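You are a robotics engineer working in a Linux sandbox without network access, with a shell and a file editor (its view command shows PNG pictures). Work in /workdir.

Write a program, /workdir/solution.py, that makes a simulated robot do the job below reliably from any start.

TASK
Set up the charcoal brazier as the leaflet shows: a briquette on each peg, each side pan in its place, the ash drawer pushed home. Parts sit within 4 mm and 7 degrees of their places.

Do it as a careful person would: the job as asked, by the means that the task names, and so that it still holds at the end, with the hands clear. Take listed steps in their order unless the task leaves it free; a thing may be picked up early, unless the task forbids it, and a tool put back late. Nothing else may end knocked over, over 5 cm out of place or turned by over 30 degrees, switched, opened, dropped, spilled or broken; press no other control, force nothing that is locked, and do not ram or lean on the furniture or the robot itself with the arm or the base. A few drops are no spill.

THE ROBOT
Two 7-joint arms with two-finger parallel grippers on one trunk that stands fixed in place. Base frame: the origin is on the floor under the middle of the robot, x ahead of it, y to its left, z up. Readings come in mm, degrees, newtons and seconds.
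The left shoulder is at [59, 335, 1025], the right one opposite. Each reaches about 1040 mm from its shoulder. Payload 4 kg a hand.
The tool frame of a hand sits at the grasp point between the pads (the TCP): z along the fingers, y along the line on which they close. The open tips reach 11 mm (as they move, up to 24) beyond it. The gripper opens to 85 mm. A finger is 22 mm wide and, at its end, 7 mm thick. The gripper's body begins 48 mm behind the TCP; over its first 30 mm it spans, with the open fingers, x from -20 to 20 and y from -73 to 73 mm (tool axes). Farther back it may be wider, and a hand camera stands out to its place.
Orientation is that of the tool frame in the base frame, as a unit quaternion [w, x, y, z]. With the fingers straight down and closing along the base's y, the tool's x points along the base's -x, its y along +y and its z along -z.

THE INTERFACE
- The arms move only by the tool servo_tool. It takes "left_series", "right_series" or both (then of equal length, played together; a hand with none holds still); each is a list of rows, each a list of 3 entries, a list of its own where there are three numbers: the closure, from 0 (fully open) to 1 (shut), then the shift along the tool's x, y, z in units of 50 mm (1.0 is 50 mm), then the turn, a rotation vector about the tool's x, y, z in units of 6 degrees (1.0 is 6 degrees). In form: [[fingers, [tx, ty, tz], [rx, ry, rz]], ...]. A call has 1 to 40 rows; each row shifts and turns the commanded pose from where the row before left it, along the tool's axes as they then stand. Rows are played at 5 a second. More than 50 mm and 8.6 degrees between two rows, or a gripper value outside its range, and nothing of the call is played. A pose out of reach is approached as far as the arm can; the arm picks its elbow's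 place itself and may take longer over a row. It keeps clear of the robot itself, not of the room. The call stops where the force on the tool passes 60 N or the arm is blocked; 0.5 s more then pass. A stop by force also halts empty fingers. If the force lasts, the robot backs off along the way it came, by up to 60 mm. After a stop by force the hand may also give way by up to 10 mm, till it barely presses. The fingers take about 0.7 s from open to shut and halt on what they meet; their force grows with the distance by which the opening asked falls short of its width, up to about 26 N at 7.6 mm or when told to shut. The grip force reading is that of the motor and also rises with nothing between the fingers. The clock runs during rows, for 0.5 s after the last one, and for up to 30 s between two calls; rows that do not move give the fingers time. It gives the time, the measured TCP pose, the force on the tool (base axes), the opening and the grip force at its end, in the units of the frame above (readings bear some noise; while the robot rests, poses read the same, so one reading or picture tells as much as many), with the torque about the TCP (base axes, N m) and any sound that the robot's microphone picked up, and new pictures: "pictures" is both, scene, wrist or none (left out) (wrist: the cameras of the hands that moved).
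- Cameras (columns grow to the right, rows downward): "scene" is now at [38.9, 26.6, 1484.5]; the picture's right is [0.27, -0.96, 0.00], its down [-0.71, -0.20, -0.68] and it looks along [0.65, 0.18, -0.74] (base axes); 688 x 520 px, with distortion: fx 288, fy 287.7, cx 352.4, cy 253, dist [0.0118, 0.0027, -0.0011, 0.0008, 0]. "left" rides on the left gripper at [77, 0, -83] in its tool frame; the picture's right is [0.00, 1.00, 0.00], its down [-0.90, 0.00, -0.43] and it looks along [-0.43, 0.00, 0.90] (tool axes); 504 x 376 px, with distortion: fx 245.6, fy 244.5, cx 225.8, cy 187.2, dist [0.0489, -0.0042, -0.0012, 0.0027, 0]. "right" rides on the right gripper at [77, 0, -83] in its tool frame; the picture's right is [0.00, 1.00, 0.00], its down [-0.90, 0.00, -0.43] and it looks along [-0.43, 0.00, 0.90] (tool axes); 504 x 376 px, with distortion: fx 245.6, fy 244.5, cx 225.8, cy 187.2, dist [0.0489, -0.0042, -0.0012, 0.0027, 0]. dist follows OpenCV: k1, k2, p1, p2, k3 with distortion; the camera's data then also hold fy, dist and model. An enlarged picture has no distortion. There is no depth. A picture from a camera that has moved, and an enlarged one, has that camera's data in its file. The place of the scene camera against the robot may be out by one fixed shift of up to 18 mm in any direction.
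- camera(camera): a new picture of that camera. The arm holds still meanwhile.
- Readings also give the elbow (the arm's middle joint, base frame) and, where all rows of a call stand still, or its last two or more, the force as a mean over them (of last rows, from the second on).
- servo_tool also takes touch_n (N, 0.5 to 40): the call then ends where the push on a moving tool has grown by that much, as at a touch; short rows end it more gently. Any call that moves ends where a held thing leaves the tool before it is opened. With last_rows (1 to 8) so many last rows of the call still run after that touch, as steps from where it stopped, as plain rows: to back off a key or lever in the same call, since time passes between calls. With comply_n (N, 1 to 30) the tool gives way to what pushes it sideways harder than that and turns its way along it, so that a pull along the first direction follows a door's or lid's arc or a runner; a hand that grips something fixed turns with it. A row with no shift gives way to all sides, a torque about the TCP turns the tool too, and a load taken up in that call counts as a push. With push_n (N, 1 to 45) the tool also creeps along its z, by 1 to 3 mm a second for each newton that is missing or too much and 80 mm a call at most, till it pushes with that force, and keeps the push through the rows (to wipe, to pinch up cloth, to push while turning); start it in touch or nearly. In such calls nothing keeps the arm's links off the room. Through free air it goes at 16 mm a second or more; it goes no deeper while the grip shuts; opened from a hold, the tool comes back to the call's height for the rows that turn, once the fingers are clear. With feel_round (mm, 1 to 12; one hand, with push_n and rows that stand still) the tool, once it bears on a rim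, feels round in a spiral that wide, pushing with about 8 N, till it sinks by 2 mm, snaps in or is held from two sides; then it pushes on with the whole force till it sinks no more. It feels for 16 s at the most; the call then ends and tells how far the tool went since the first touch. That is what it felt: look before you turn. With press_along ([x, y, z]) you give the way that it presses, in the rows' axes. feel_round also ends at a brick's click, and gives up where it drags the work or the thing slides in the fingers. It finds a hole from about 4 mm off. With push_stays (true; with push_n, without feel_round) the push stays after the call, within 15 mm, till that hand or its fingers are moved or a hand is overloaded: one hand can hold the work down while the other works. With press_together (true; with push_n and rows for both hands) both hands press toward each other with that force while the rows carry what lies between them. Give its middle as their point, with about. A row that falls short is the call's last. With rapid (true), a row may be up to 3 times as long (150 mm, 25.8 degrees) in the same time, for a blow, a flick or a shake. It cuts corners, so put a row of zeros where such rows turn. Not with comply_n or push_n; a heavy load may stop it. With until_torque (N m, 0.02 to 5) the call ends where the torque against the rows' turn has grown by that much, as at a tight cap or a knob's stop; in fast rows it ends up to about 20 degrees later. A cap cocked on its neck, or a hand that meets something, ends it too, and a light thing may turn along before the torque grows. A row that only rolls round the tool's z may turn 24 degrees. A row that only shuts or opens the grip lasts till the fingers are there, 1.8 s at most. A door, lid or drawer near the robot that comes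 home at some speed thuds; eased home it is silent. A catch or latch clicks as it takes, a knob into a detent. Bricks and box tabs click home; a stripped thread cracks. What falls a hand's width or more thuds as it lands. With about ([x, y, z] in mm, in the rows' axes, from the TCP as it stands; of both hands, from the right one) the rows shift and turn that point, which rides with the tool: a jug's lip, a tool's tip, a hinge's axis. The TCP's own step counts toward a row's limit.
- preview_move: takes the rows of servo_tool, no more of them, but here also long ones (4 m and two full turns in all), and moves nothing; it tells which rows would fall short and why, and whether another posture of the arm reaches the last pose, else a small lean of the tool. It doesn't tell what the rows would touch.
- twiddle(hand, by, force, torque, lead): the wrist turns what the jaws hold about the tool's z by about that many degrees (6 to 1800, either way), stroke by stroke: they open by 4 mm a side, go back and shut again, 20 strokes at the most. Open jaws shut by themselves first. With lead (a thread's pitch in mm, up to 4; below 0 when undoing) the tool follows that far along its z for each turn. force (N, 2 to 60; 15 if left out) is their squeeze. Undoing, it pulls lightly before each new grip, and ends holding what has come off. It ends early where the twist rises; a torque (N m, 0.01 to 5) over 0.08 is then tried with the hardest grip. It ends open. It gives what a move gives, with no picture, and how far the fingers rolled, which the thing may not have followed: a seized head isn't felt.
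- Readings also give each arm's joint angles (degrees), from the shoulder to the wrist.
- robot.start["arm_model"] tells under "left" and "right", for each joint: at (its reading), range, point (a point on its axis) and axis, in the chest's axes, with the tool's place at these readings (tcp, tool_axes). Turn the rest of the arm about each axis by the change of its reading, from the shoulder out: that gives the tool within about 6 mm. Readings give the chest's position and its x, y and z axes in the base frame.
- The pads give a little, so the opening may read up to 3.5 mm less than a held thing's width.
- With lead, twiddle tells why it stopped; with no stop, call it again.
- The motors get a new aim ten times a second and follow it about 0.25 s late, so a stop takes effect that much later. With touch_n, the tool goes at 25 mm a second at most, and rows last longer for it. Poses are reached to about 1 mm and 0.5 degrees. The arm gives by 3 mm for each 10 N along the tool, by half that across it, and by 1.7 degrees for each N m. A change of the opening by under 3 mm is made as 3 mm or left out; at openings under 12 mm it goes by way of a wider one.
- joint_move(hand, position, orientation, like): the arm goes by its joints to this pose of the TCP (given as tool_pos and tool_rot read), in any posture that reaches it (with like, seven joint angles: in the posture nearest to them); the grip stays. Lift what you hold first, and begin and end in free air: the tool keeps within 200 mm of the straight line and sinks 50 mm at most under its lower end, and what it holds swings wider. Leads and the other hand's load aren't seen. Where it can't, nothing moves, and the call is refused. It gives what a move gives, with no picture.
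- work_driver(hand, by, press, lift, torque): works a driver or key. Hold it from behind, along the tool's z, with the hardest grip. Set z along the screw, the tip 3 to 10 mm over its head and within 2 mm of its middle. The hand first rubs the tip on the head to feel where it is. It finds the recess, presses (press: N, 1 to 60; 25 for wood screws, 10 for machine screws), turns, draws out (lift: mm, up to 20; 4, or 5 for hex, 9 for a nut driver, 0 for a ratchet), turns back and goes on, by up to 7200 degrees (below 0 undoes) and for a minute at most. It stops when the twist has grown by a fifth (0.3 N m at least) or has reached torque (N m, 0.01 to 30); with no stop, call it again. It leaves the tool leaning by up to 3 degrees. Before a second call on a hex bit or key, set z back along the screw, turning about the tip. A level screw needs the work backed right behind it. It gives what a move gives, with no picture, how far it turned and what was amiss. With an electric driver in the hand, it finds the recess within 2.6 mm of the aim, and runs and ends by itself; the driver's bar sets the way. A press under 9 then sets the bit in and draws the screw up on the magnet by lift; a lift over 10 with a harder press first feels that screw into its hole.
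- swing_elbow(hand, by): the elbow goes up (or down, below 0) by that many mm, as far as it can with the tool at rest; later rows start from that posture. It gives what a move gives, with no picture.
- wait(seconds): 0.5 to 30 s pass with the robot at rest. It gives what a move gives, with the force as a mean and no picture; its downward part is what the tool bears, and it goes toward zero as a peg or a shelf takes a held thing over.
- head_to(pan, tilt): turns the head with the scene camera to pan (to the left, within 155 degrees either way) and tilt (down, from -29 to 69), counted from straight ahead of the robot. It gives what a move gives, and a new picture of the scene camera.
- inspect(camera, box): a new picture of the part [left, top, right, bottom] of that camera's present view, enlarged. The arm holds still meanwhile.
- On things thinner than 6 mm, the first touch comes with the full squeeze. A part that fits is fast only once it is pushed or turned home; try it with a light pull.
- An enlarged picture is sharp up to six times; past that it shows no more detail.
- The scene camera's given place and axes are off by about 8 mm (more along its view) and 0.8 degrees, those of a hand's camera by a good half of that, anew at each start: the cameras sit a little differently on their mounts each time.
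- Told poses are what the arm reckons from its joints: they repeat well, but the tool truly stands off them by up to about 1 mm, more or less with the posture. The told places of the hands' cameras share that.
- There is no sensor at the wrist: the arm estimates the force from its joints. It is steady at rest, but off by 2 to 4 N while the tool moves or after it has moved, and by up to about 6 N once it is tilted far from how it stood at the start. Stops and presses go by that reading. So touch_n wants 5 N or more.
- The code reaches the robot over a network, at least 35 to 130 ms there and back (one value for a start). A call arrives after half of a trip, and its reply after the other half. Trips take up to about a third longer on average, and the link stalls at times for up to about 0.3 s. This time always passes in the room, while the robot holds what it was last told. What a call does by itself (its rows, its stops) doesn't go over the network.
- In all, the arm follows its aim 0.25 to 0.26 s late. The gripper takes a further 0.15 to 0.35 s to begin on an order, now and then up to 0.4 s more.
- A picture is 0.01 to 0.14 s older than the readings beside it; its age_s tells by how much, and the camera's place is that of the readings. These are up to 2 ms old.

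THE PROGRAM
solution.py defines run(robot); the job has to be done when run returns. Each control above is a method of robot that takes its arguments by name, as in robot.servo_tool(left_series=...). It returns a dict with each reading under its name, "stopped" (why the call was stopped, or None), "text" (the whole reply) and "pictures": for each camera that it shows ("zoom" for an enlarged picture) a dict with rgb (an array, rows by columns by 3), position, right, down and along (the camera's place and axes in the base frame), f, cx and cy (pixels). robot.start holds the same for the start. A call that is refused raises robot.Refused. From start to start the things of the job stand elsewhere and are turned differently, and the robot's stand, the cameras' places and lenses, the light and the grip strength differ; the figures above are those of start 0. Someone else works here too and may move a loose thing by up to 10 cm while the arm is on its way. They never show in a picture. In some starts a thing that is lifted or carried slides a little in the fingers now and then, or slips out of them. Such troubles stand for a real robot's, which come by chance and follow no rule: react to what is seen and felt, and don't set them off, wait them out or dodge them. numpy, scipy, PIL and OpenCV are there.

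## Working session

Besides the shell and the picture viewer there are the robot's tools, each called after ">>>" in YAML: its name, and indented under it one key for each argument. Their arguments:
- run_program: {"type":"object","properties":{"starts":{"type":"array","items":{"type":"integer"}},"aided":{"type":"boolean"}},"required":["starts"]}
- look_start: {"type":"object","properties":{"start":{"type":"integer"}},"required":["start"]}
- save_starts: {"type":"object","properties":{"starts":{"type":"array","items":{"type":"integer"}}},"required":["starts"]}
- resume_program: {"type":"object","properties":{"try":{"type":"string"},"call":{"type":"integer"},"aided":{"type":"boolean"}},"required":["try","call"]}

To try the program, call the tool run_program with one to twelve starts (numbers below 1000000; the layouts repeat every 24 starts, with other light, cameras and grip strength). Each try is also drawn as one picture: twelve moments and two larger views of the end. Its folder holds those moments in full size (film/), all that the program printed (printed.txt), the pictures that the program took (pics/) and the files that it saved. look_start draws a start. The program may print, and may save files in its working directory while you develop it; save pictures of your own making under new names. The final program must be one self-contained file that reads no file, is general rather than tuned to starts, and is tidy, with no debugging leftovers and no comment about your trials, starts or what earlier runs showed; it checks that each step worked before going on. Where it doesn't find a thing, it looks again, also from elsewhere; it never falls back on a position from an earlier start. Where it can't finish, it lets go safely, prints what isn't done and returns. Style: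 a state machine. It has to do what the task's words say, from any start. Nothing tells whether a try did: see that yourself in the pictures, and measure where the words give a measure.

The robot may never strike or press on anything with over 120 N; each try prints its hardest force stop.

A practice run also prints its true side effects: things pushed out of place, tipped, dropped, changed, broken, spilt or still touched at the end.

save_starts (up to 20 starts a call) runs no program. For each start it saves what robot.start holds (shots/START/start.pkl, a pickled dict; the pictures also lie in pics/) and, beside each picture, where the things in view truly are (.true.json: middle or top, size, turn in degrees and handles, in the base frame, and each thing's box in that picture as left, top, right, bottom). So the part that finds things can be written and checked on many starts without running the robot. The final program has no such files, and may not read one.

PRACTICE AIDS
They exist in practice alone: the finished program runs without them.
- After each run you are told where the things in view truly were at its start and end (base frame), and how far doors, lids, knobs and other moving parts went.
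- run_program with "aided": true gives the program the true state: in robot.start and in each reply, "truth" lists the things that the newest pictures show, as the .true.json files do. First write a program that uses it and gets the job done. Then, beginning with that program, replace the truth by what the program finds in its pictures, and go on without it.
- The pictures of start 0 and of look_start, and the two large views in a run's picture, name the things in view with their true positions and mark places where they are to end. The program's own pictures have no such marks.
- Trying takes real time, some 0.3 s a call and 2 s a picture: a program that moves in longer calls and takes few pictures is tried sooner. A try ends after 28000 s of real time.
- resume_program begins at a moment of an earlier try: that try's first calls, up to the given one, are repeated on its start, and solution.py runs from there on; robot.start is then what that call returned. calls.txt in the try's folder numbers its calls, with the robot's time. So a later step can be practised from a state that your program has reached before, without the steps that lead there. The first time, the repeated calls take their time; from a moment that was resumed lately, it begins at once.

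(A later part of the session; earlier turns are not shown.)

```bash
cd /workdir && cat src/4_planning.py src/5_motion.py
```

```text
# --------------------------------------------------------------------------------------- planning

class Reach:
    """An arm as three links with a ball joint at shoulder and wrist, taken from the robot's own model."""

    def __init__(self, start, side):
        model, upright, points, axes = start["arm_model"][side], np.eye(4), [], []
        for angle, point, axis in zip(model["at"], np.array(model["point"]), np.array(model["axis"])):
            points.append(apply(upright, point))
            axes.append(upright[:3, :3] @ axis)
            upright = upright @ pose(point, -angle * axis) @ pose(-point)
        self.signs = np.sum(axes, 1).round()
        self.tool_axes = (upright[:3, :3] @ np.transpose(model["tool_axes"])).round()
        heights = [points[1][2], points[3][2], points[5][2], apply(upright, np.array(model["tcp"]))[2]]
        self.upper, self.fore, self.hand = np.diff(heights)
        self.shoulder = np.r_[points[0][:2], heights[0]] + start["chest position"]
        self.longest = self.upper + self.fore - 11

    def wrist(self, tools):
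        return tools[..., :3, 3] - self.hand * tools[..., :3, 2] - self.shoulder

    def elbow(self, wrist, swivel=0):
        length = np.clip(norm(wrist, axis=-1, keepdims=True), 150, self.longest)
        line = unit(wrist)
        up = unit(Z - line * line[..., 2:])
        up = up * np.cos(np.radians(swivel)) + np.cross(line, up) * np.sin(np.radians(swivel))
        along = (self.upper ** 2 - self.fore ** 2 + length ** 2) / (2 * length)
        return line * along + up * np.sqrt(self.upper ** 2 - along ** 2)

    def roll(self, tools):
        """How far the hand is rolled from having its camera on the far side."""
        return angle_of(np.cross(self.wrist(tools), Z), tools[..., :3, 1])

    def strain(self, tools):
        """The cost of holding the tool so with the elbow up; infinite where the arm cannot."""
        wrist = self.wrist(tools)
        length = norm(wrist, axis=-1)
        bend = angle_of(wrist - self.elbow(wrist), tools[..., :3, 2])
        across = -np.sign(self.shoulder[1]) * bearing(wrist)
        cost = (np.maximum(length - 640, 0) / 90) ** 2 + (np.maximum(self.roll(tools) - 125, 0) / 30) ** 2
        cost += (np.maximum(15 - bend, 0) / 25) ** 2 + (np.maximum(bend - 90, 0) / 15) ** 2
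        possible = (length < self.longest) & (norm(wrist[..., :2], axis=-1) > 290) & (bend < 110) & (across < 65)
        return np.where(possible, cost, np.inf)

    def drawn_in(self, tools):
        """The tools, moved level toward the shoulder where they are out of reach."""
        wrist = self.wrist(tools)
        room = np.sqrt(np.maximum(self.longest ** 2 - wrist[..., 2:] ** 2, 300 ** 2))
        level = wrist * [1, 1, 0]
        return pose(-unit(level) * np.maximum(norm(level, axis=-1, keepdims=True) - room, 0)) @ tools

    def posture(self, tool):
        """Joint angles for a tool pose, with the elbow high and the wrist away from its stops."""
        wrist, options = self.wrist(tool), []
        for swivel, sign in product((0, -20, 20), (1, -1)):
            elbow = self.elbow(wrist, swivel)
            angles = [bearing(elbow), angle_of(elbow, Z)]
            link = (spin(angles[0]) @ pose(turn=angles[1] * Y))[:3, :3]
            forearm = link.T @ (wrist - elbow)
            angles += [bearing(forearm), angle_of(forearm, Z)]
            link = link @ (spin(angles[2]) @ pose(turn=angles[3] * Y))[:3, :3]
            rest = link.T @ tool[:3, :3] @ self.tool_axes.T
            angles += [bearing(sign * rest[:, 2]), sign * angle_of(rest[:, 2], Z), bearing(sign * rest[2] * [-1, 1, 1])]
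            options.append(self.signs * angles)
        return min(options, key=lambda q: abs(q[2]) + abs(q[4]) / 2 + 5 * max(abs(q[6]) - 145, 0))


# A goal is where a part is let go, where it is held just before that, and where it ends up.
Goal = namedtuple("Goal", "release entry rest cost")
# A move takes a part, seen as standing at `start`, with a grip; with a seat as goal it is final.
Move = namedtuple("Move", "arm start grip width opening lift goal final cost")

RELAY_COST = 3.0


def seat_goals(shape, seat):
    """The ways to put a part of this shape into its seat."""
    if shape is DRAWER:
        entry = seat @ pose((-DRAWER_TRAVEL - 26, 0, 2))
        return [Goal(seat @ pose((-short, 0, 2)), entry, seat @ pose(-short * X), cost)
                for short, cost in ((2, 0), (30, 1), (55, 1.3), (80, 2), (95, 3), (105, 3.5), (115, 4), (125, 5),
                                    (138, 7), (150, 10))]
    if shape is PAN:
        return [Goal(raised(seat, drop), raised(seat, 33), seat, (drop / 12) ** 2) for drop in (0, 3, 5, 7, 9, 11, 13)]
    height = {GRATE: 30, BRIQUETTE: 46, PLATE: 24}[shape]
    return [Goal(turned, raised(turned, height), turned, 0) for turned in seat @ spin(np.arange(0, 360, max(shape.period, 30)))]


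def tipping(shape):
    """For each grip, how a part is set down: level, or if the hand would be in the table, on its far edge."""
    forward = shape.grips.tools[:, :3, 2]
    leans = pose(turn=unit(np.cross(Z, forward)) * 38 * (forward[:, 2:] > -0.2) * (shape is not BRIQUETTE))
    edge = shape.vertices[apply(leans, shape.vertices)[..., 2].argmin(1)]
    return pose(edge * [1, 1, 0]) @ leans @ pose(-edge)


def crowding(room, least):
    return np.where(room > least, (np.maximum(7 - room, 0) / 5) ** 2, np.inf)


class Planner:
    """Chooses arm, grip and goal for a part among the other things; a leeway under 1 allows less room."""

    def __init__(self, arms, part, others, table, leeway=1):
        self.arms, self.part, self.others, self.table = arms, part, others, table
        self.grips = part.shape.grips
        self.spread, self.slack = Shape.SPREAD * (1 + leeway) / 2, 2.5 * (1 - leeway)
        self.lift = 10 + 15 * leeway ** 2  # a part is first lifted this much straight up

    def move(self, arm, start, grip, goal, final, cost):
        width = self.grips.widths[grip]
        return Move(self.arms[arm], start, self.grips.tools[grip], width, width + self.spread, self.lift,
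                    goal, final, cost)

    def costs(self, stops, grips, spread, floor, least):
        """Cost by arm and grip of holding the part at each of the stops.

        The first stop is where the fingers open by the spread and draw back. With no spread
        given, only the arms' reach is looked at.
        """
        tools = np.array(stops)[:, None] @ grips
        costs = np.array([arm.strain(tools).max(0) for arm in self.arms]) + self.grips.costs / 2
        costs[:, abs(tools[0, :, 2, 1]) > 0.86] = np.inf  # no finger gets under a part that lies flat
        for width in np.unique(self.grips.widths) if spread else ():
            some = np.isfinite(costs).any(0) & (self.grips.widths == width)
            path = np.concatenate([tools[:, some], backed(tools[0, some], [[14], [30]])])
            room = clearance(hand_balls(round(width + spread)), path, self.others, floor).min(0)
            costs[:, some] += crowding(room, least - self.slack)
        return costs

    def lifting(self, poses, grips, floor, checked=True):
        """Cost by arm, pose and grip of taking the part up, or setting it down."""
        stops = [(at, raised(at, self.lift)) for at in poses]
        return np.stack([self.costs(pair, grips, self.spread * checked, floor, 2) for pair in stops], 1)

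    def seating(self, goals):
        """Cost by arm, goal and grip of bringing the part into its seat."""
        grips, floor = self.grips.tools, self.table + BOARD
        return np.stack([self.costs([release, (release + entry) / 2, entry], grips, 7, floor, 1.2) + cost
                         for release, entry, _, cost in goals], 1)

    def starts(self):
        """The part's pose, and for a briquette that lies flat also that with the other end as its top."""
        both = [self.part.pose, self.part.pose @ END_OVER_END] if self.part.shape is BRIQUETTE else [self.part.pose]
        return np.array([T for T in both if T[2, 2] > -0.4] or both)

    def plan(self, goals, ground, banned, due):
        """The cheapest move toward one of the goals, or None; a part that is not due is only put aside."""
        starts = self.starts()
        pick = self.lifting(starts, self.grips.tools, min(self.part.foot, self.table + BOARD))
        for arm, grip in banned:
            pick[self.arms.index(arm), :, norm(self.grips.tools - grip, axis=(1, 2)) < 0.01] = np.inf
        seat = self.seating(goals)
        direct = pick.min(1) + seat.min(1) + (0 if due else np.inf)
        arm, grip = np.unravel_index(direct.argmin(), direct.shape)
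        start, goal = starts[pick[arm, :, grip].argmin()], goals[seat[arm, :, grip].argmin()]
        best = self.move(arm, start, grip, goal, True, direct[arm, grip])
        if best.cost > RELAY_COST + 2 and np.isfinite(pick).any():
            best = min([best] + self.relays(starts, pick, seat.min(1), goals[0].entry, ground), key=lambda m: m.cost)
        return best if np.isfinite(best.cost) else None

    def relays(self, starts, pick, seat, target, ground):
        """Moves to a flat, free spot from which the part can be seated, or which at least is nearer."""
        shape = self.part.shape
        spots, leans = ground.spots(shape, self.others), tipping(shape)
        floor = self.table + (BOARD if shape is not BRIQUETTE else 0)
        if not len(spots):
            return []
        if shape is BRIQUETTE and tilt_of(starts[0]) > 45:
            spots[::3] = spots[::3] @ spin(60 * np.arange(len(spots[::3]))) @ ON_ITS_SIDE
        places = spots[:, :3, 3]
        way = norm(places - self.part.centre, axis=1) + 1.5 * norm(places - target[:3, 3], axis=1)
        way += 6 * np.maximum(shape.radius + 60 - ground.inland(places), 0)
        for thing in self.others:
            way += 6 * np.maximum(thing.shape.radius + shape.radius + 60 - norm(places - thing.centre, axis=1), 0)

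        def rate(chosen, checked):
            there = self.lifting(spots[chosen], leans @ self.grips.tools, floor, checked)
            first = pick.min(1)[:, None] + there
            onward = np.minimum((there + seat[:, None]).min((0, 2)), 30)
            return first, first.min((0, 2)) + onward + way[chosen] / 500 + RELAY_COST

        some = np.random.default_rng(len(spots)).permutation(len(spots))[:700]
        chosen = some[np.argsort(rate(some, False)[1])[:24]]
        first, totals = rate(chosen, True)
        best = totals.argmin()
        arm, grip = np.unravel_index(first[:, best].argmin(), first[:, best].shape)
        spot = spots[chosen[best]]
        start, goal = starts[pick[arm, :, grip].argmin()], Goal(spot @ leans[grip], raised(spot @ leans[grip], 20), spot, 0)
        return [self.move(arm, start, grip, goal, False, totals[best])]

    def push(self, seat, offset):
        """Arm, fingertip poses and remaining distance for the best push on a drawer at this offset from home.

        The fingertips start behind the handle, which may hang low, and soon rise to its proper height.
        """
        short, options = -offset[0], []
        for end in np.arange(0, max(short - 10, 1), 15):
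            stops = pose([[-short - 10, offset[1], max(offset[2], -5)], [-max(short - 40, end), 0, 0], [-end, 0, 0]])
            tools = (seat @ stops)[:, None] @ PUSHES.tools
            path = np.concatenate([tools, backed(tools[:1], 30)])
            room = clearance(hand_balls(0), path, self.others, self.table + BOARD).min(0)
            for arm in self.arms:
                costs = arm.strain(tools).max(0) + PUSHES.costs + crowding(room, 3) + end / 8
                options.append((costs.min(), arm, tools[:, costs.argmin()], end))
        cost, *best = min(options, key=lambda option: option[0])
        return best if np.isfinite(cost) else None


def route(arm, start, end, bodies, things, floor, axis, long_way=False):
    """Tool poses from start to end that keep just clear above the things.

    `bodies` are the balls of the hand and its load, in the tool frame. `axis` is the direction in
    that frame that is kept steadiest: the tool turns round it, the short way or the long way.
    """
    lean = swing(start[:3, :3] @ axis, end[:3, :3] @ axis)
    twist = rotvec(inv(pose(turn=lean) @ start) @ end) @ axis
    twist -= 360 * np.sign(twist) * long_way
    shift = end[:3, 3] - start[:3, 3]
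    t = np.linspace(0, 1, int(max(norm(shift) / 20, (norm(lean) + abs(twist)) / 6)) + 2)[:, None]
    line = pose(turn=t * lean) @ start @ pose(turn=t * twist * axis)
    line[:, :3, 3] = start[:3, 3] + t * shift
    lifts = np.arange(0, 330, 10)
    tried = arm.drawn_in(raised(line[:, None], lifts))
    room = clearance(bodies, tried, things, floor)
    margin = np.clip(np.minimum(room[0, 0] + 200 * t, room[-1, 0] + 200 * (1 - t)) - 1, 1, 14)
    needed = line[:, 2, 3] + np.where(room < margin, lifts + 10, 0).max(1)
    ends = np.pad(needed, 1, "edge")
    needed = np.max([ends[:-2], ends[1:-1], ends[2:]], 0)
    heights = np.minimum(np.maximum.accumulate(needed), np.maximum.accumulate(needed[::-1])[::-1])
    path = arm.drawn_in(raised(line, heights - line[:, 2, 3]))
    rest = path[-1, :3, 3] - end[:3, 3]
    return [*path, *pose(np.outer(np.arange(0, min(norm(rest), 60) + 0.1, 12)[::-1], unit(rest))) @ end]


# ----------------------------------------------------------------------------------------- motion

AIM = unit(np.array([-0.24, 0.0, 0.97]))  # a line of sight from the lens that passes clear of the fingers
SIGHTS = np.array([spin(azimuth) @ pose(turn=-zenith * Y) @ spin(roll - azimuth) @ FINGERS_DOWN @ pose(turn=swing(AIM, Z))
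                   for zenith in (0, 12, 24, 36, 48, 58) for azimuth in range(0, 360, 30 if zenith else 360)
                   for roll in range(0, 360, 30)])


def rows_along(poses, closure, shift=45, turn=8):
    """Rows for servo_tool that lead straight from each pose to the next."""
    rows = []
    for start, end in zip(poses, poses[1:]):
        step = between(start, end)
        count = int(max(norm(step[:3]) / shift, norm(step[3:]) / turn)) + 1
        for k in range(count):
            move = pose(turn=-step[3:] * k / count)[:3, :3] @ step[:3] / count
            rows.append([closure, (move / 50).tolist(), (step[3:] / count / 6).tolist()])
    return rows


class Arm(Reach):
    """One arm with its gripper and camera, and what it last reported."""

    def __init__(self, robot, side):
        super().__init__(robot.start, side)
        self.robot, self.side, self.camera = robot, side, Camera(side)
        self.closure, self.parked, self.lost = 0.0, False, False
        self.note(robot.start)
        self.aim = self.tool

    def note(self, reply):
        self.tool = pose(reply[f"{self.side}_tool_pos"])
        self.tool[:3, :3] = Rotation.from_quat(np.roll(reply[f"{self.side}_tool_rot"], -1)).as_matrix()
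        self.gap = reply[f"{self.side}_finger_gap"]
        self.wound = abs(reply[f"{self.side}_joint angles"][4]) > 100  # the wrist has gone round toward its stop
        self.reply = reply
        self.lost = self.lost or "left the tool" in (reply.get("stopped") or "")

    def play(self, rows, **options):
        """Play rows; whether they ran to their end."""
        for first in range(0, len(rows), 40):
            self.note(self.robot.servo_tool(**{f"{self.side}_series": rows[first:first + 40]}, **options))
            if self.reply["stopped"]:
                return False
        return True

    def still(self, count):
        return [[self.closure, [0, 0, 0], [0, 0, 0]]] * count

    def is_at(self, tool, shift, turn):
        miss = between(self.tool, tool)
        return norm(miss[:3]) < shift and norm(miss[3:]) < turn

    def follow(self, poses, step=30, **options):
        """Move through the poses, by so many mm a row at most; whether nothing stopped the arm."""
        start = self.aim if self.is_at(self.aim, 1.6, 1) else self.tool
        done = self.play(rows_along([start, *poses], self.closure, step) + self.still(1), **options)
        self.aim = poses[-1] if done else self.tool
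        return done

    def settle(self, tool):
        """Go straight to a near pose, unless the tool is there; whether it then is."""
        for _ in range(2):
            if self.is_at(tool, 1.2, 0.7) or not self.follow([tool], 15):
                break
        return self.is_at(tool, 2.5, 1.5)

    def feel(self, poses, force):
        """Go slowly through the poses, stopping at a touch; how far short of the last the tool ends."""
        self.follow(poses, 3, touch_n=force)
        return norm(self.tool[:3, 3] - poses[-1][:3, 3])

    def fingers(self, gap):
        closure = float(np.clip(1 - gap / OPEN, 0, 1))
        if closure != self.closure:
            self.closure, self.lost = closure, False
            self.play(self.still(3))

    def holds(self, width):
        return not self.lost and max(width - 6.5, 1) < self.gap < width + 6.5

    def can_follow(self, poses):
        some = [self.tool, *poses[:-1][::len(poses) // 30 + 1], poses[-1]]
        rows = rows_along(some, self.closure, np.inf, np.inf)
        try:
            reply = self.robot.preview_move(**{f"{self.side}_series": rows})
        except self.robot.Refused:
            return False
        return "fall short" not in reply["text"]

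    def repose(self, tool):
        """Go to a pose by the joints, in a posture that leaves room to move on."""
        quaternion = np.roll(Rotation.from_matrix(tool[:3, :3]).as_quat(), 1)
        try:
            self.note(self.robot.joint_move(hand=self.side, position=tool[:3, 3].tolist(),
                                            orientation=quaternion.tolist(), like=self.posture(tool).tolist()))
        except self.robot.Refused:
            return False
        self.aim = self.tool
        return not self.reply["stopped"]

    def view(self):
        return View(self.robot.camera(camera=self.side)["pictures"][self.side], self.camera, self.tool, self.gap)

    def parking(self, work):
        """A pose to wait in, high up and to the side of the work."""
        outward = np.sign(self.shoulder[1])
        heading = outward * np.clip(outward * bearing(work - self.shoulder) + 75, 10, 90)
        return pose(self.shoulder) @ spin(heading) @ pose((380, 0, 80)) @ FINGERS_DOWN


def viewpoints(arms, target, distance, earlier, apart, things, subject, floor):
    """Arms and tool poses that see the target well, from some degrees apart from the earlier ones; best first."""
    distances = np.repeat(distance * np.array([1, 1.25, 1.6, 2.1]), len(SIGHTS))
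    tools = np.tile(SIGHTS, (4, 1, 1))
    tools[:, :3, 3] = target - (tools[:, :3, :3] @ (LENS + distances[:, None] * AIM)[..., None])[..., 0]
    sights = tools[:, :3, :3] @ AIM
    base = (angle_of(sights, -Z) / 42) ** 2 + 2.5 * (distances / distance - 1)
    for tool in earlier:
        base += np.maximum(apart - angle_of(sights, target - apply(tool, LENS)), 0) / 16
        base += np.maximum(1 - norm(rotvec(inv(tool) @ tools), axis=1) / 70, 0)
    costs = np.array([base + arm.strain(tools) + norm(rotvec(inv(arm.tool) @ tools), axis=1) / 250
                      + norm(arm.tool[:3, 3] - target) / 1500 for arm in arms])
    costs[:, tools[:, 2, 3] < floor + 30] = np.inf
    which, best = np.unravel_index(np.argsort(costs, axis=None)[:150], costs.shape)
    room = clearance(hand_balls(round(OPEN)), tools[best], things, floor)
    line = np.c_[np.linspace(45, 130, 6)[:, None] * -AIM, np.zeros(6)]
    sight = clearance(line, pose(target - tools[best, :3, 3]) @ tools[best],
                      [thing for thing in things if thing is not subject], -np.inf)
    costs = np.where(room > 20, costs[which, best] + np.clip(15 - sight, 0, 20) / 7, np.inf)
    return [(arms[which[k]], tools[best[k]]) for k in np.argsort(costs)[:3] if np.isfinite(costs[k])]
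```

```bash
cd /workdir && sed -n 1,300p src/6_job.py
```

```text
# -------------------------------------------------------------------------------------------- job

TABLE_HEIGHT = 740  # the usual height of a dining table, a first guess for the measurement
HEADROOM = 270  # nothing on the table is taller
ON_TABLE, ON_PART, ON_BRAZIER = (6,), (40,), (64, 84, 104, 120)  # heights at which a part may come to lie
PATIENCE = 12  # setbacks with one part before giving up
RETRIES = ((0, 0), (2.2, 0), (-2.2, 0), (0, 2.2), (0, -2.2), (4.5, 0), (-4.5, 0))  # level offsets to try at a seat
SLOT_RETRIES = (0, 2.5, -2.5, 5, 7.5, -5, 10)  # heights to try at the drawer's slot


class Workspace:
    """The table, the things on it as far as they are known, and the arms that move and look among them."""

    def __init__(self, robot):
        self.robot = robot
        self.arms = [Arm(robot, side) for side in ("left", "right")]
        self.table, self.ground, self.surveyed = TABLE_HEIGHT, None, False
        self.blanks = []  # places where a close look showed nothing
        self.brazier = Thing("brazier", BRAZIER, colour="rust")
        self.leaflet = Thing("leaflet", LEAFLET, colour="white")
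        self.grate = Thing("fire grate", GRATE, GRATE_SEAT, "dark")
        self.briquettes = [Thing(f"briquette {k + 1}", BRIQUETTE, colour="charcoal") for k in range(6)]
        pans = [Thing(f"{food} pan", PAN, PAN_SEATS[food], colour)
                for food, colour in (("kimchi", "red"), ("corn", "yellow"), ("chilli", "green"), ("garlic", "garlic"))]
        self.plate = Thing("grill plate", PLATE, PLATE_SEAT, "brass")
        self.drawer = Thing("ash drawer", DRAWER, DRAWER_SEAT, "steel")
        self.parts = [self.grate, *self.briquettes, *pans, self.plate, self.drawer]

    def known(self, but=None):
        things = (self.brazier, self.leaflet, *self.parts)
        return [thing for thing in things if thing.pose is not None and thing is not but]

    @property
    def floor(self):
        return self.table + (BOARD if self.surveyed else HEADROOM)

    def base_of(self, part):
        return self.grate if part.shape is BRIQUETTE else self.brazier

    def seat_of(self, part):
        return self.base_of(part).pose @ part.seat

    def in_seat(self, part, at):
        miss, period = inv(self.seat_of(part)) @ at, part.shape.period
        if part.shape is BRIQUETTE and miss[2, 2] < 0:
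            miss = miss @ END_OVER_END
        shift = apply(miss, part.shape.centre) - part.shape.centre
        turn = (bearing(miss[:3, 0]) + period / 2) % period - period / 2
        say("   miss", part.name, shift.round(1), round(turn, 1), round(tilt_of(miss), 1))
        if part.shape is PAN:  # down in the trough, it has no room to be off
            return norm(shift) < 5.5 and max(abs(turn), tilt_of(miss)) < 8.5
        leeway = 3.2 if part.shape is PLATE else 4.5  # peg and pocket leave the others little play
        return norm(shift[:2]) < leeway and abs(shift[2]) < 3.2 and max(abs(turn), tilt_of(miss)) < 5

    def in_slot(self, part):
        """The offset from home of the drawer's front, if this is the drawer and it is in its slot."""
        if part is self.drawer:
            miss = inv(self.seat_of(part)) @ part.pose
            offset = apply(miss, DRAWER_FRONT) - DRAWER_FRONT
            if offset[0] > 8 - DRAWER_TRAVEL and norm(offset[1:]) < 25 and angle_of(miss[:3, 0], X) < 20:
                return offset
        return None

    def outside(self, tool, bodies):
        """The tool, moved level away from the brazier as far as it takes to get out from under the trough."""
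        if not self.surveyed:
            return tool
        away = unit((tool[:3, 3] - self.brazier.centre) * [1, 1, 0])
        tools = pose(np.outer(np.arange(0, 130, 10), away)) @ tool
        room = clearance(bodies, raised(tools[:, None], np.arange(0, 120, 12)), [self.brazier], -np.inf)
        return tools[np.argmax(room.min(1) > min(room[0, 0], 4) - 1)]

    def way(self, arm, start, end, load=None, held=None):
        """Tool poses that lead through free air from start to end, and whether the arm can follow them."""
        bodies, axis, things = hand_balls(round(arm.gap)), Z, self.known(load)
        if load:
            bodies = np.vstack([bodies, np.c_[apply(held, load.shape.skin[:, :3]), load.shape.skin[:, 3] + 2]])
            axis = held[:3, 2] if tilt_of(start @ held) < 100 else Z
        first, last = self.outside(start, bodies), self.outside(end, bodies)
        paths = [[first, *route(arm, first, last, bodies, things, self.floor, axis, long_way), end]
                 for long_way in (False, True)]
        paths.sort(key=lambda path: arm.roll(np.array(path)).max() // 165)
        return next(((path, True) for path in paths if arm.can_follow(path)), (paths[0], False))

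    def parking(self, arm):
        return arm.parking(self.brazier.centre if self.brazier.pose is not None else 700 * X)

    def fly(self, arm, end, load=None, held=None, afresh=False):
        """Bring a tool through free air to a pose; whether it got there.

        Where its posture calls for that, or `afresh`, the arm takes a new one high over the table.
        """
        path, free = self.way(arm, arm.tool, end, load, held)
        if afresh or not free or arm.wound and not load:
            up, over = (arm.drawn_in(raised(tool, max(self.table + HEADROOM + 90 - tool[2, 3], 0)))
                        for tool in (path[0], end))
            if not (arm.follow([path[0], up]) and (arm.repose(over) or not load and arm.repose(self.parking(arm)))):
                return False
            path, _ = self.way(arm, arm.tool, end, load, held)
        return arm.follow(path) and (arm.is_at(end, 6, 3) or arm.is_at(end, 45, 6) and arm.settle(end))

    def park(self, arm):
        if not arm.parked:
            arm.parked = self.fly(arm, self.parking(arm))

    def travel(self, arm, end, load=None, held=None, afresh=False):
        """Fly with one arm, the other out of its way."""
        self.park(self.arms[1 - self.arms.index(arm)])
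        arm.parked = False
        return self.fly(arm, end, load, held, afresh)

    def look(self, target, distance, count, arms=None, but=None, apart=32):
        """Pictures of a point from so many different sides, all by one arm."""
        views, tools = [], []
        for _ in range(count):
            options = viewpoints(arms or self.arms, target, distance, tools, apart, self.known(), but, self.floor)
            for arm, tool in options:
                if self.travel(arm, tool):
                    arm.fingers(OPEN)
                    views.append(arm.view())
                    tools.append(tool)
                    arms = [arm]
                    break
        if self.ground and views:
            self.ground.note(views)
        return views

    def sweep(self):
        """Points from over which the whole table is seen."""
        frame = pose(self.brazier.pose[:3, 3]) @ spin(bearing(self.brazier.centre))
        return [apply(frame, np.array([depth, side * out, 20])) for side in (-1, 1)
                for depth, out in ((-150, 270), (-150, 460), (70, 460), (70, 270))]

    def brazier_in(self, views, around, half, cell):
        """The brazier's rough pose in a square of the views, or None."""
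        peaks = Overhead(views, around, half, cell).peaks(signs_of(BRAZIER, "rust"), [0], self.table) if views else []
        return peaks[0][1] if peaks and peaks[0][0] > 0.38 else None

    def possible(self, thing, at):
        """Whether a thing could be there: borne by the table or the brazier, and where no other is."""
        centre, core = apply(at, thing.shape.centre), apply(at, LOOKS[thing.shape].core)
        raised_by = apply(at, thing.shape.vertices)[:, 2].min() - self.table
        borne = -18 < raised_by < 55 or norm(centre[:2] - self.brazier.centre[:2]) < 135
        others = [other for other in self.known(thing) if not (other is self.grate and other.seated)]
        return (borne and self.ground.at(self.ground.top, core).mean() > 0.4
                and not any(covers(other, core) for other in others)
                and sum(norm(centre - blank) < 15 for blank in self.blanks) < 2)

    def find(self, thing, overhead, levels, least=CONVINCING - 0.05):
        """Look for a thing at about one of these heights over the table; the quality of the find, or 0."""
        shape, fits = thing.shape, []
        turns, peaks = np.arange(0, 360, 7.5) if shape.period == 360 else [0], []
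        for level in levels:
            colour = "dark" if shape is BRIQUETTE and level not in ON_BRAZIER else thing.colour
            peaks += overhead.peaks(signs_of(shape, colour), turns, self.table + level)[:40]
        if levels != ON_TABLE:
            peaks += overhead.tumbled(shape, thing.colour, self.table) if shape in (GRATE, PAN, PLATE) else []
            peaks += overhead.overturned(shape, self.table + BOARD / 2)
            peaks += [(0.8, self.seat_of(thing))] if thing.seat is not None else []
        peaks = [peak for peak in sorted(peaks, key=lambda peak: -peak[0]) if self.possible(thing, peak[1])]
        for score, guess in peaks[:10]:
            good = [best for best, found in fits if found.quality > SURE or shape is LEAFLET]
            if score < max(good + [0.6]) - 0.15 or len(good) > 1 + len(levels) // 3:
                break
            views = clearest(overhead.views, apply(guess, shape.centre), [self.brazier], 3)
            found = pin_down(thing, guess, views, self.known(thing)) if views else Fit(guess, 0, 0)
            say("   find", thing.name, round(score, 2), found)
            if shape is LEAFLET:
                fits.append((score, found._replace(pose=guess)))
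            elif found.quality > least and found.seen > 0.33 * (shape is BRIQUETTE) and self.possible(thing, found.pose):
                fits.append((score, found))
        if not fits:
            return 0
        thing.pose, quality, _ = max(fits, key=lambda item: item[0] / 2 + item[1].quality)[1]
        return quality

    def stands(self, base, views):
        """Whether the brazier or its grate is where it was, for all that the views show."""
        found = track(base.shape, base.pose, views, (2, 2, 0.5, 0.01, 0.01, 1), self.known(base))
        say("   base", found, between(base.pose, found.pose))
        return found.seen < 0.15 or found.quality > 0.4 and norm(found.pose[:3, 3] - base.pose[:3, 3]) < 3.5

    def review(self, part, views, around):
        """Check on the parts next to this one: find those that have moved, doubt those that sit wrong."""
        for thing in self.parts:
            if (thing.pose is None or thing is part or thing is self.grate and thing.seated
                    or norm(thing.centre - part.centre) > 130 + thing.shape.radius):
                continue
            found = track(thing.shape, thing.pose, views, (2, 2, 1.5, 2, 2, 3), self.known(thing))
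            say("   neighbour", thing.name, found)
            if found.seen < 0.4:
                continue
            if not thing.seated and found.quality < CONVINCING:
                self.find(thing, around, ON_TABLE)
            elif thing.seated and thing.setbacks < 3 and (found.quality < 0.35 or not self.in_seat(thing, found.pose)):
                thing.seated = False
                thing.setbacks += 1
                print(f"{thing.name}: it needs another look")


def covers(thing, points):
    """Whether a good share of the points lie in the thing, or in its hollow."""
    local = apply(inv(thing.pose), points)
    if thing.shape is BRAZIER:
        return (norm(local[:, :2], axis=1) < 110).mean() > 0.3 and local[:, 2].mean() < 50
    low, high = thing.shape.vertices.min(0), thing.shape.vertices.max(0)
    if thing.shape is not BRIQUETTE:
        local[:, 2] = np.where((local[:, 2] > low[2] - 25) & (local[:, 2] < high[2] + 2), low[2] + 1.5, local[:, 2])
    return (thing.shape.distance(local, 10) < 4).mean() > 0.3


class Job(Workspace):
    """The state machine: each state is a method that returns the next state."""

    def __init__(self, robot):
        super().__init__(robot)
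        self.part = self.due = self.brazier  # the part in hand, and the one whose turn it is
        self.views = []
        self.move = self.held = self.last_seen = None
        self.banned, self.catches = [], 0
        self.pushed = self.disturbed = False

    def run(self):
        state = self.locate
        while state:
            state = state()

    def setback(self, state, reason):
        self.part.setbacks += 1
        print(f"{self.part.name}: {reason}")
        return state if self.part.setbacks <= PATIENCE else self.finish

    def locate(self):
        """Find the brazier roughly: in the first pictures, else by turning the head."""
        pictures, scene, attempt = self.robot.start["pictures"], Camera("scene"), self.brazier.setbacks
        if attempt == 0:
            views = [View(pictures["scene"], scene)]
            views += [View(pictures[arm.side], arm.camera, arm.tool, arm.gap) for arm in self.arms]
        else:
            for arm in self.arms:
                self.park(arm)
            pan = (0, 45, -45, 20, -20, 80, -80)[(attempt - 1) % 7]
            views = [View(self.robot.head_to(pan=pan, tilt=45)["pictures"]["scene"], scene)]
        for view in views:
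            view.camera.balance([view])
        self.brazier.pose = self.brazier_in(views, 400 * X, 900, 5)
        return self.setback(self.locate, "not in sight") if self.brazier.pose is None else self.calibrate

    def calibrate(self):
        """Look at the brazier with both hands to find how their cameras sit."""
        self.views = []
        for arm in sorted(self.arms, key=lambda arm: norm(self.brazier.centre - arm.shoulder)):
            views = self.look(apply(self.brazier.pose, 90 * Z), 290, 3, [arm], self.brazier)
            if views:
                arm.camera.balance(views)
            self.views += views
        rough = self.brazier_in(self.views, self.brazier.centre, 250, 3)
        found = calibrate(self.views, rough, 10) if rough is not None else Fit(None, 0, 0)
        say("   brazier", found)
        if found.quality < CONVINCING:
            return self.setback(self.locate, "not made out")
        self.brazier.pose, self.table = found.pose, found.pose[2, 3]
        return self.survey

    def survey(self):
        """Find all things on the table."""
        self.ground = Ground(self.brazier.pose[:3, 3])
        self.ground.note(self.views)
        for target in self.sweep():
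            self.views += self.look(target, 370, 1)
        self.ground.find_edge()
        self.brazier.pose = facing(self.views, self.brazier.pose)
        overhead = Overhead(self.views, self.brazier.centre, 720, 4, self.brazier.pose)
        self.find(self.leaflet, overhead, (0,))
        for part in self.parts[::-1]:
            self.find(part, overhead, ON_TABLE)
        self.surveyed = True
        return self.measure

    def measure(self):
        """Take close views of the brazier, to settle its pose and the cameras' mounts."""
        for arm in self.arms[::-1]:
            self.views += self.look(apply(self.brazier.pose, 80 * Z), 170, 3, [arm], self.brazier, apart=65)
        self.views += self.look(apply(self.brazier.pose, np.array([-150, 0, 25])), 220, 1)
        found = calibrate(self.views, facing(self.views, self.brazier.pose), 3)
        say("   brazier", found, *[between(np.eye(4), arm.camera.mount) for arm in self.arms])
        self.disturbed = found.quality < CONVINCING
        if not self.disturbed:
            self.brazier.pose, self.table = found.pose, found.pose[2, 3]
        return self.choose

    def relocate(self):
        """Find the brazier again; what sits in it has moved with it."""
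        before = self.brazier.pose
        views = self.look(apply(before, 90 * Z), 290, 3, but=self.brazier)
        fits = [track(BRAZIER, before, views, (4, 4, 0.3, 0.01, 0.01, 3), self.known(self.brazier))] if views else []
        rough = self.brazier_in(views, self.brazier.centre, 250, 3)
        if rough is not None:
```

```bash
cd /workdir && sed -n 300,600p src/6_job.py; cat src_dev.py build.py hook_drop.py
```

```text
        if rough is not None:
            turned = pose(rough[:3, 3] - before[:3, 3]) @ before @ spin(np.arange(-44, 45, 2))
            start = hunt(BRAZIER, turned, views, np.array([4, 4, 0.3, 0.01, 0.01, 1]))
            fits.append(fit(BRAZIER, start, views, (3, 3, 0.3, 0.01, 0.01, 2)))
        found = max(fits + [Fit(before, 0, 0)], key=lambda found: found.quality)
        say("   relocated", found, between(before, found.pose))
        if found.quality < 0.4:
            return self.setback(self.relocate, "the brazier is not made out")
        for thing in [self.brazier] + [part for part in self.parts if part.seated]:
            thing.pose = found.pose @ inv(before) @ thing.pose
        self.disturbed = False
        return self.setback(self.examine, "the brazier has been measured anew")

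    def choose(self):
        """Take up the next part in the leaflet's order; briquettes may come in any, the far pegs first."""
        waiting = [part for part in self.parts if not part.seated]
        if not waiting:
            return self.finish
        self.part, self.banned, self.last_seen = waiting[0], [], None
        if self.part.shape is BRIQUETTE:
            self.part = min((part for part in waiting if part.shape is BRIQUETTE), key=lambda part: (
                part.seat is None, part.pose is None, part.setbacks,
                part.pose is None or norm(part.centre - self.brazier.centre)))
        self.due = self.part
        if self.part.seat is None:
            taken = [part.seat for part in self.briquettes if part.seat is not None]
            free = [seat for seat in PEG_SEATS if not any(np.array_equal(seat, peg) for peg in taken)]
            self.part.seat = max(free, key=lambda seat: min(
                norm((self.grate.pose @ seat)[:3, 3] - arm.shoulder) for arm in self.arms))
        return self.search if self.part.pose is None else self.examine

    def examine(self):
        """Measure the part from close by, and tell from that what it needs."""
        part = self.part
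        self.last_seen = part.centre if self.in_slot(part) is None else apply(part.pose, DRAWER_FRONT)
        self.views = self.look(self.last_seen, 165 + part.shape.radius * 0.7, 2, but=part)
        if not self.views:
            return self.setback(self.search, "it cannot be seen from close by")
        found = pin_down(part, part.pose, self.views, self.known(part))
        say("   examine", part.name, found)
        if found.quality < CONVINCING:
            self.blanks.append(part.centre)
            return self.setback(self.search, "not where it was")
        part.pose = found.pose
        if self.disturbed or not self.stands(self.brazier, self.views):
            return self.relocate
        self.review(part, self.views, Overhead(self.views, part.centre, 330, 3, self.brazier.pose))
        offset = self.in_slot(part)
        if offset is None:
            part.seated = part is not self.drawer and self.in_seat(part, part.pose)
            return self.choose if part.seated else self.plan
        say("   drawer", offset)
        part.pose = self.seat_of(part) @ pose(offset)
        part.seated = self.pushed and offset[0] > -2.5
        return self.choose if part.seated else self.push

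    def search(self):
        """Look for the part where it was last seen, on the brazier, under its trough, and all over the table."""
        part, top = self.part, apply(self.brazier.pose, 90 * Z)
        part.pose = None
        targets = [] if self.last_seen is None else [np.r_[self.last_seen[:2], self.table + 20]]
        targets += [top, *apply(self.brazier.pose, arc(115, 20, 45, 405, 4)), *self.sweep()]
        best = CONVINCING - 0.05
        for target in targets:
            near = norm(target - top) < 300
            views = self.look(target, 300, 3 if near else 2, but=part)
            if views:
                levels = ON_TABLE + ON_PART + ON_BRAZIER * int(near)
                best = max(best, self.find(part, Overhead(views, target, 260, 3, self.brazier.pose), levels, best))
            if best > SURE:
                break
        if part.pose is None:
            print(f"{part.name}: not found")
            return self.finish
        return self.examine

    def plan(self):
        """Choose arm, grip and goal; where there is no room for that, make do with less."""
        part = self.part
        for leeway in (1, 0.5, 0):
            planner = Planner(self.arms, part, self.known(part), self.table, leeway)
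            self.move = planner.plan(seat_goals(part.shape, self.seat_of(part)), self.ground, self.banned, part is self.due)
            if self.move:
                say("   move", self.move, leeway)
                part.pose = self.move.start
                part.setbacks += not self.move.final
                return self.approach
        return self.setback(self.make_room, "no way to take it")

    def make_room(self):
        """Turn to a loose part next to the one that is due, to put it aside; among briquettes, to the next."""
        due = self.due
        if due.shape is BRIQUETTE:
            due.seat = None
        close = [part for part in self.parts
                 if not (part is due or part.seated or part.pose is None or part.shape is BRIQUETTE)
                 and clearance(due.shape.skin + [0, 0, 0, 30], due.pose, [part], -np.inf) < 0]
        if not close:
            return self.choose
        self.part, self.banned = min(close, key=lambda part: part.setbacks), []
        return self.examine

    def approach(self):
        """Go to just before the grip, in a posture fit for the carry, and make sure that the part is still there."""
        part, move, arm = self.part, self.move, self.move.arm
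        tool = part.pose @ move.grip
        arm.fingers(move.opening)
        arrived = self.travel(arm, backed(tool, 30))
        carry = raised(tool, move.lift), move.goal.entry @ move.grip, part, inv(move.grip)
        if arrived and (arm.wound or not self.way(arm, *carry)[1]):
            say("   afresh", arm.wound)
            arrived = self.travel(arm, backed(tool, 30), afresh=True)
        if not (arrived and arm.follow([backed(tool, 22)], 8)):
            self.banned.append((arm, move.grip))
            return self.setback(self.examine, "the arm does not get to it")
        view, others = arm.view(), self.known(part)
        found = track(part.shape, part.pose, [view], (2, 2, 1.5, 1, 1, 2), others)
        say("   near", found, between(part.pose, found.pose))
        if found.seen > 0.1:
            if found.quality < 0.42 or norm(apply(found.pose, part.shape.centre) - part.centre) > 7:
                self.withdraw(8)
                return self.setback(self.examine, "it has moved")
            views = self.views + [view]
            part.pose = fit(part.shape, found.pose, views, (1, 1, 1, 1, 1, 1), others, reaches=(2, 1.5)).pose
        return self.grasp

    def withdraw(self, distance=30):
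        arm = self.move.arm
        arm.follow([backed(arm.tool, distance), raised(backed(arm.tool, distance), 20)], 12)

    def let_go(self):
        self.move.arm.fingers(self.move.arm.gap + 7)
        self.withdraw()

    def grasp(self):
        part, move, arm = self.part, self.move, self.move.arm
        tool = part.pose @ move.grip
        if arm.feel([tool], 9) > 3 or not arm.settle(tool):
            self.withdraw()
            self.banned.append((arm, move.grip))
            return self.setback(self.examine, "the fingers met something")
        arm.fingers(0)
        say("   gap", arm.gap, arm.reply[f"{arm.side}_grip_force"])
        if not arm.holds(move.width):
            self.let_go()
            return self.setback(self.examine, "the grip missed")
        self.held, self.catches, self.blanks = inv(move.grip), 0, []
        self.move = move._replace(start=part.pose)
        arm.follow([raised(arm.tool, move.lift)], 10)
        return self.carry

    def dropped(self):
        arm = self.move.arm
        self.last_seen = apply(arm.tool @ self.held, self.part.shape.centre)
        self.banned = []
        arm.follow([raised(arm.tool, 40)], 12)
        return self.setback(self.search, "it slipped out of the fingers")

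    def turn_back(self, reason):
        """Make the place that the part was taken from its goal."""
        move = self.move
        print(f"{self.part.name}: {reason}")
        self.part.setbacks += 1
        self.banned.append((move.arm, move.grip))
        self.move = move._replace(goal=Goal(move.start, raised(move.start, move.lift), move.start, 0), final=False)
        self.catches = 0
        return self.carry

    def carry(self):
        part, move, arm = self.part, self.move, self.move.arm
        arrived = arm.holds(move.width) and self.travel(arm, move.goal.entry @ inv(self.held), part, self.held)
        if not arm.holds(move.width):
            return self.dropped
        if not arrived and move.goal.rest is not move.start:
            return self.turn_back("the arm does not get to the goal")
        return self.align

    def align(self):
        """Measure how the part sits in the hand, and that the brazier still stands where it did."""
        part, move, arm = self.part, self.move, self.move.arm
        view, gripped = arm.view(), arm.tool @ inv(move.grip)
        pads = arm.tool @ pose((fingertip(move.width) - 8) * Z)
        found, slid = (track(part.shape, gripped, [view], spread, self.known(part), pads)
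                       for spread in ((2, 0.8, 3, 1, 1.5, 1), (7, 1.5, 10, 2, 7, 2)))
        if slid.quality > max(found.quality + 0.18, SURE):
            found = slid
        say("   in hand", found, between(gripped, found.pose))
        if found.quality > CONVINCING:
            self.held = inv(arm.tool) @ found.pose
        part.pose = arm.tool @ self.held
        if move.final and not self.stands(self.brazier, [view]):
            self.disturbed = True
            return self.turn_back("the brazier seems to have moved")
        return self.lower

    def lower(self):
        """Bring the part into its goal by feel; after a catch, try a little to the side."""
        part, move, arm = self.part, self.move, self.move.arm
        goal, slides = move.goal, part is self.drawer and move.final
        way = unit(goal.release[:3, 3] - goal.entry[:3, 3])
        if slides:  # a drawer that is only pinched by a wall lets its nose hang
            aside = pose((SLOT_RETRIES[self.catches] + (2.5 if move.width < 10 else -1)) * Z)
        else:
            closing = unit(arm.tool[:3, 1] * [1, 1, 0])
            aside = pose(np.array(RETRIES[self.catches]) @ [np.cross(closing, Z), closing])
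        entry, release = (aside @ at @ inv(self.held) for at in (goal.entry, goal.release))
        beyond = BOARD + 2 if not move.final else 0 if norm(goal.release - goal.rest) > 0.1 else 2.5
        arm.settle(entry)
        short = max(arm.feel([pose(way * beyond) @ release], 6) - beyond, 0)
        say("   lowered", round(short, 1), bool(arm.reply["stopped"]), arm.gap)
        if not arm.holds(move.width):
            return self.dropped
        allowed = max(DRAWER_HELD - norm(goal.rest[:3, 3] - self.seat_of(part)[:3, 3]), 5) if slides else 3.5
        if short > allowed and move.final:
            arm.follow([entry], 10)
            self.catches += 1
            print(f"{part.name}: it caught on the way in")
            if self.catches == len(RETRIES):
                return self.turn_back("it does not go in")
            return self.lower if slides else self.align
        part.pose, self.pushed = pose(-way * short * slides) @ goal.rest, False
        if goal.rest is not move.start:
            self.banned = []
        self.let_go()
        if part.setbacks > PATIENCE:
            return self.finish
        return self.examine if part is self.due else self.choose

    def push(self):
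        """Push the drawer home with the shut fingertips."""
        part, seat = self.part, self.seat_of(self.part)
        offset = between(seat, part.pose)[:3]
        push = Planner(self.arms, part, self.known(part), self.table).push(seat, offset)
        if push is None:
            self.pushed = True
            return self.setback(self.examine if offset[0] > -2.5 else self.plan, "no way to push it")
        arm, (start, level, last), end = push
        arm.fingers(0)
        if self.travel(arm, backed(start, 30)) and arm.settle(start):
            left = arm.feel([level, pose(5 * seat[:3, 0]) @ last], 25)
            say("   pushed", offset, end, round(left, 1), arm.reply["stopped"], arm.gap, arm.reply[f"{arm.side}_ft_force"])
            clear = pose(-12 * seat[:3, 0]) @ arm.tool
            arm.follow([clear, backed(clear, 30)], 12)
            part.pose, self.pushed = seat @ pose(-max(end + left - 5, 0) * X), end == 0
        part.setbacks += 1
        return self.examine if part.setbacks <= PATIENCE else self.finish

    def finish(self):
        for arm in self.arms:
            self.park(arm)
        undone = [part.name for part in self.parts if not part.seated]
        print("Not done: " + ", ".join(undone) if undone else "The brazier is set up.")


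def say(*words):
    pass


def run(robot):
    Job(robot).run()


# ---- development wrapper
import pickle as _pickle, time as _time, traceback as _tb
np.set_printoptions(suppress=True, precision=2, linewidth=200)


class _Proxy:
    def __init__(self, robot):
        self._robot, self.Refused, self.start, self.log = robot, robot.Refused, robot.start, []
        self._keep('start', {}, robot.start)

    def _keep(self, name, kw, r):
        if isinstance(r, dict):
            r = dict(r)
            if r.get('pictures'):
                r['pictures'] = {c: dict(p, rgb=cv2.imencode('.png', p['rgb'])[1]) for c, p in r['pictures'].items()}
        self.log.append((name, kw, r))

    def __getattr__(self, name):
        def call(**kw):
            try:
                r = getattr(self._robot, name)(**kw)
            except self.Refused as e:
                self.log.append((name, kw, str(e)))
                print('REFUSED', name, str(e)[:150])
                raise
            self._keep(name, kw, r)
            if name == 'joint_move' or (r.get('stopped') and 'touch_n' not in kw):
                print(name, r.get('stopped'))
            return r
        return call


def run(robot):
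    proxy = _Proxy(robot)
    _P[:] = [proxy]
    job = Job(proxy)
    try:
        DEV_RUN(job, proxy)
    except Exception:
        print(_tb.format_exc()[-1500:])
    finally:
        _pickle.dump(proxy.log, open('log.pkl', 'wb'))
        open('trace.txt', 'w').write('\n'.join(_LINES) + '\n')


_P = []


def _fmt(w):
    if isinstance(w, Fit):
        if w.pose is None:
            return "nothing"
        return f"q{w.quality:.2f} seen{w.seen:.2f} at{w.pose[:3, 3].round(1)} yaw{bearing(w.pose[:3, 0]):.1f} tilt{tilt_of(w.pose):.1f}"
    if isinstance(w, Move):
        t = w.start @ w.grip
        return (f"{w.arm.side} tilt{angle_of(t[:3, 2], -Z):.0f} w{w.width} at{apply(w.grip, fingertip(w.width) * Z).round()} c{w.cost:.1f} "
                + (f"off{between(w.goal.rest, w.goal.release)[2]:.0f}" if w.final else f"via{w.goal.rest[:3, 3].round()}"))
    if isinstance(w, np.ndarray):
        return str(w.round(1))
    return str(w)


_LINES = []


def say(*words):
    _LINES.append(f"[{len(_P[0].log) - 1}] " + " ".join(map(_fmt, words)))


_print = print


def print(*words):
    say("!!", *words)
    _print(f"[{len(_P[0].log) - 1}]", *words)


def _snap(job):
    things = [job.brazier, job.leaflet, *job.parts]
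    m = job.move
    return dict(things={t.name: (t.pose, t.seat, t.seated, t.setbacks) for t in things}, part=job.part.name, table=job.table,
                held=job.held, move=m and m._replace(arm=m.arm.side, goal=tuple(m.goal))._asdict(), last_seen=job.last_seen,
                cams={a.side: (a.camera.mount, a.camera.doubt, a.camera.wood) for a in job.arms})


def DEV_HOOK(job, state):
    return state


def DEV_RUN(job, proxy):
    state, snaps = job.locate, []
    try:
        while state:
            snaps.append(dict(_snap(job), state=state.__name__, call=len(proxy.log) - 1))
            state = DEV_HOOK(job, state)()
    finally:
        _pickle.dump((snaps, job.ground and (job.ground.centre, job.ground.table, job.ground.votes)), open('snaps.pkl', 'wb'))
    _print('calls', len(proxy.log), 'cpu', round(_time.process_time()))
import sys,glob
s=''.join(open(f).read() for f in sorted(glob.glob('/workdir/src/*.py')))
if 'final' not in sys.argv: s+=open('/workdir/src_dev.py').read()
for f in sys.argv[1:]:
    if f.endswith('.py'): s+='\n\n'+open(f).read()
compile(s,'solution.py','exec'); open('/workdir/solution.py','w').write(s); print(len(s.splitlines()),'lines')


_DONE = set()


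def DEV_HOOK(job, state):
    name = state.__name__
    if name == 'finish' and job.drawer.seated and 'shove' in _MODE:
        seat = job.seat_of(job.drawer)
        arm, (start, level, last), end = Planner(job.arms, job.drawer, job.known(job.drawer), job.table).push(seat, np.array([-2., 0, 0]))
        arm.fingers(0)
        job.travel(arm, backed(start, 30)); arm.settle(start)
        for d in (0, 4, 8, 12, 16):
            arm.follow([pose(d * seat[:3, 0]) @ last], 3)
            r = job.robot.camera(camera=arm.side)
            _print('shove', d, (between(seat, arm.tool)[:3] - between(seat, last)[:3]).round(1), arm.reply[f'{arm.side}_ft_force'],
                   [t['centre'][:2] for t in r.get('truth', []) if t['name'] in ('ash drawer', 'charcoal brazier')])
        clear = pose(-20 * seat[:3, 0]) @ arm.tool
        arm.follow([clear, backed(clear, 30)], 12)
    if name == 'carry' and job.move.final:
        part = job.part
        key = {GRATE: 'grate', PLATE: 'plate', DRAWER: 'drawer'}.get(part.shape) or \
            ('b%d' % sum(b.seated for b in job.briquettes) if part.shape is BRIQUETTE else part.name[:4])
        if key in _MODE and key not in _DONE:
            _DONE.add(key)
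            arm, rng = job.move.arm, np.random.default_rng(int(abs(part.pose[0, 3]) * 100))
            def play(rows, **options):
                if len(rows) < 12:
                    return Arm.play(arm, rows, **options)
                del arm.play
                n = min(int(rng.integers(*_ROWS)), len(rows) - 5)
                arm.closure = float(np.clip(1 - (arm.gap + 14) / OPEN, 0, 1))
                Arm.play(arm, rows[:n] + [[arm.closure] + r[1:] for r in rows[n:n + 2]] + arm.still(4))
                arm.lost = True
                r = job.robot.camera(camera=arm.side)
                _print(f'[{len(_P[0].log) - 1}] DROP', key, n, 'from', (arm.tool @ job.held)[:3, 3].round(), '->',
                       [(t['centre'], t['tilt']) for t in r.get('truth', [])
                        if (part.name[:5] if part.shape is not PLATE else 'plate') in t['name'] and np.linalg.norm(np.array(t['centre'][:2]) - arm.tool[:2, 3]) < 90][:2])
                return False
            arm.play = play
    return state
```

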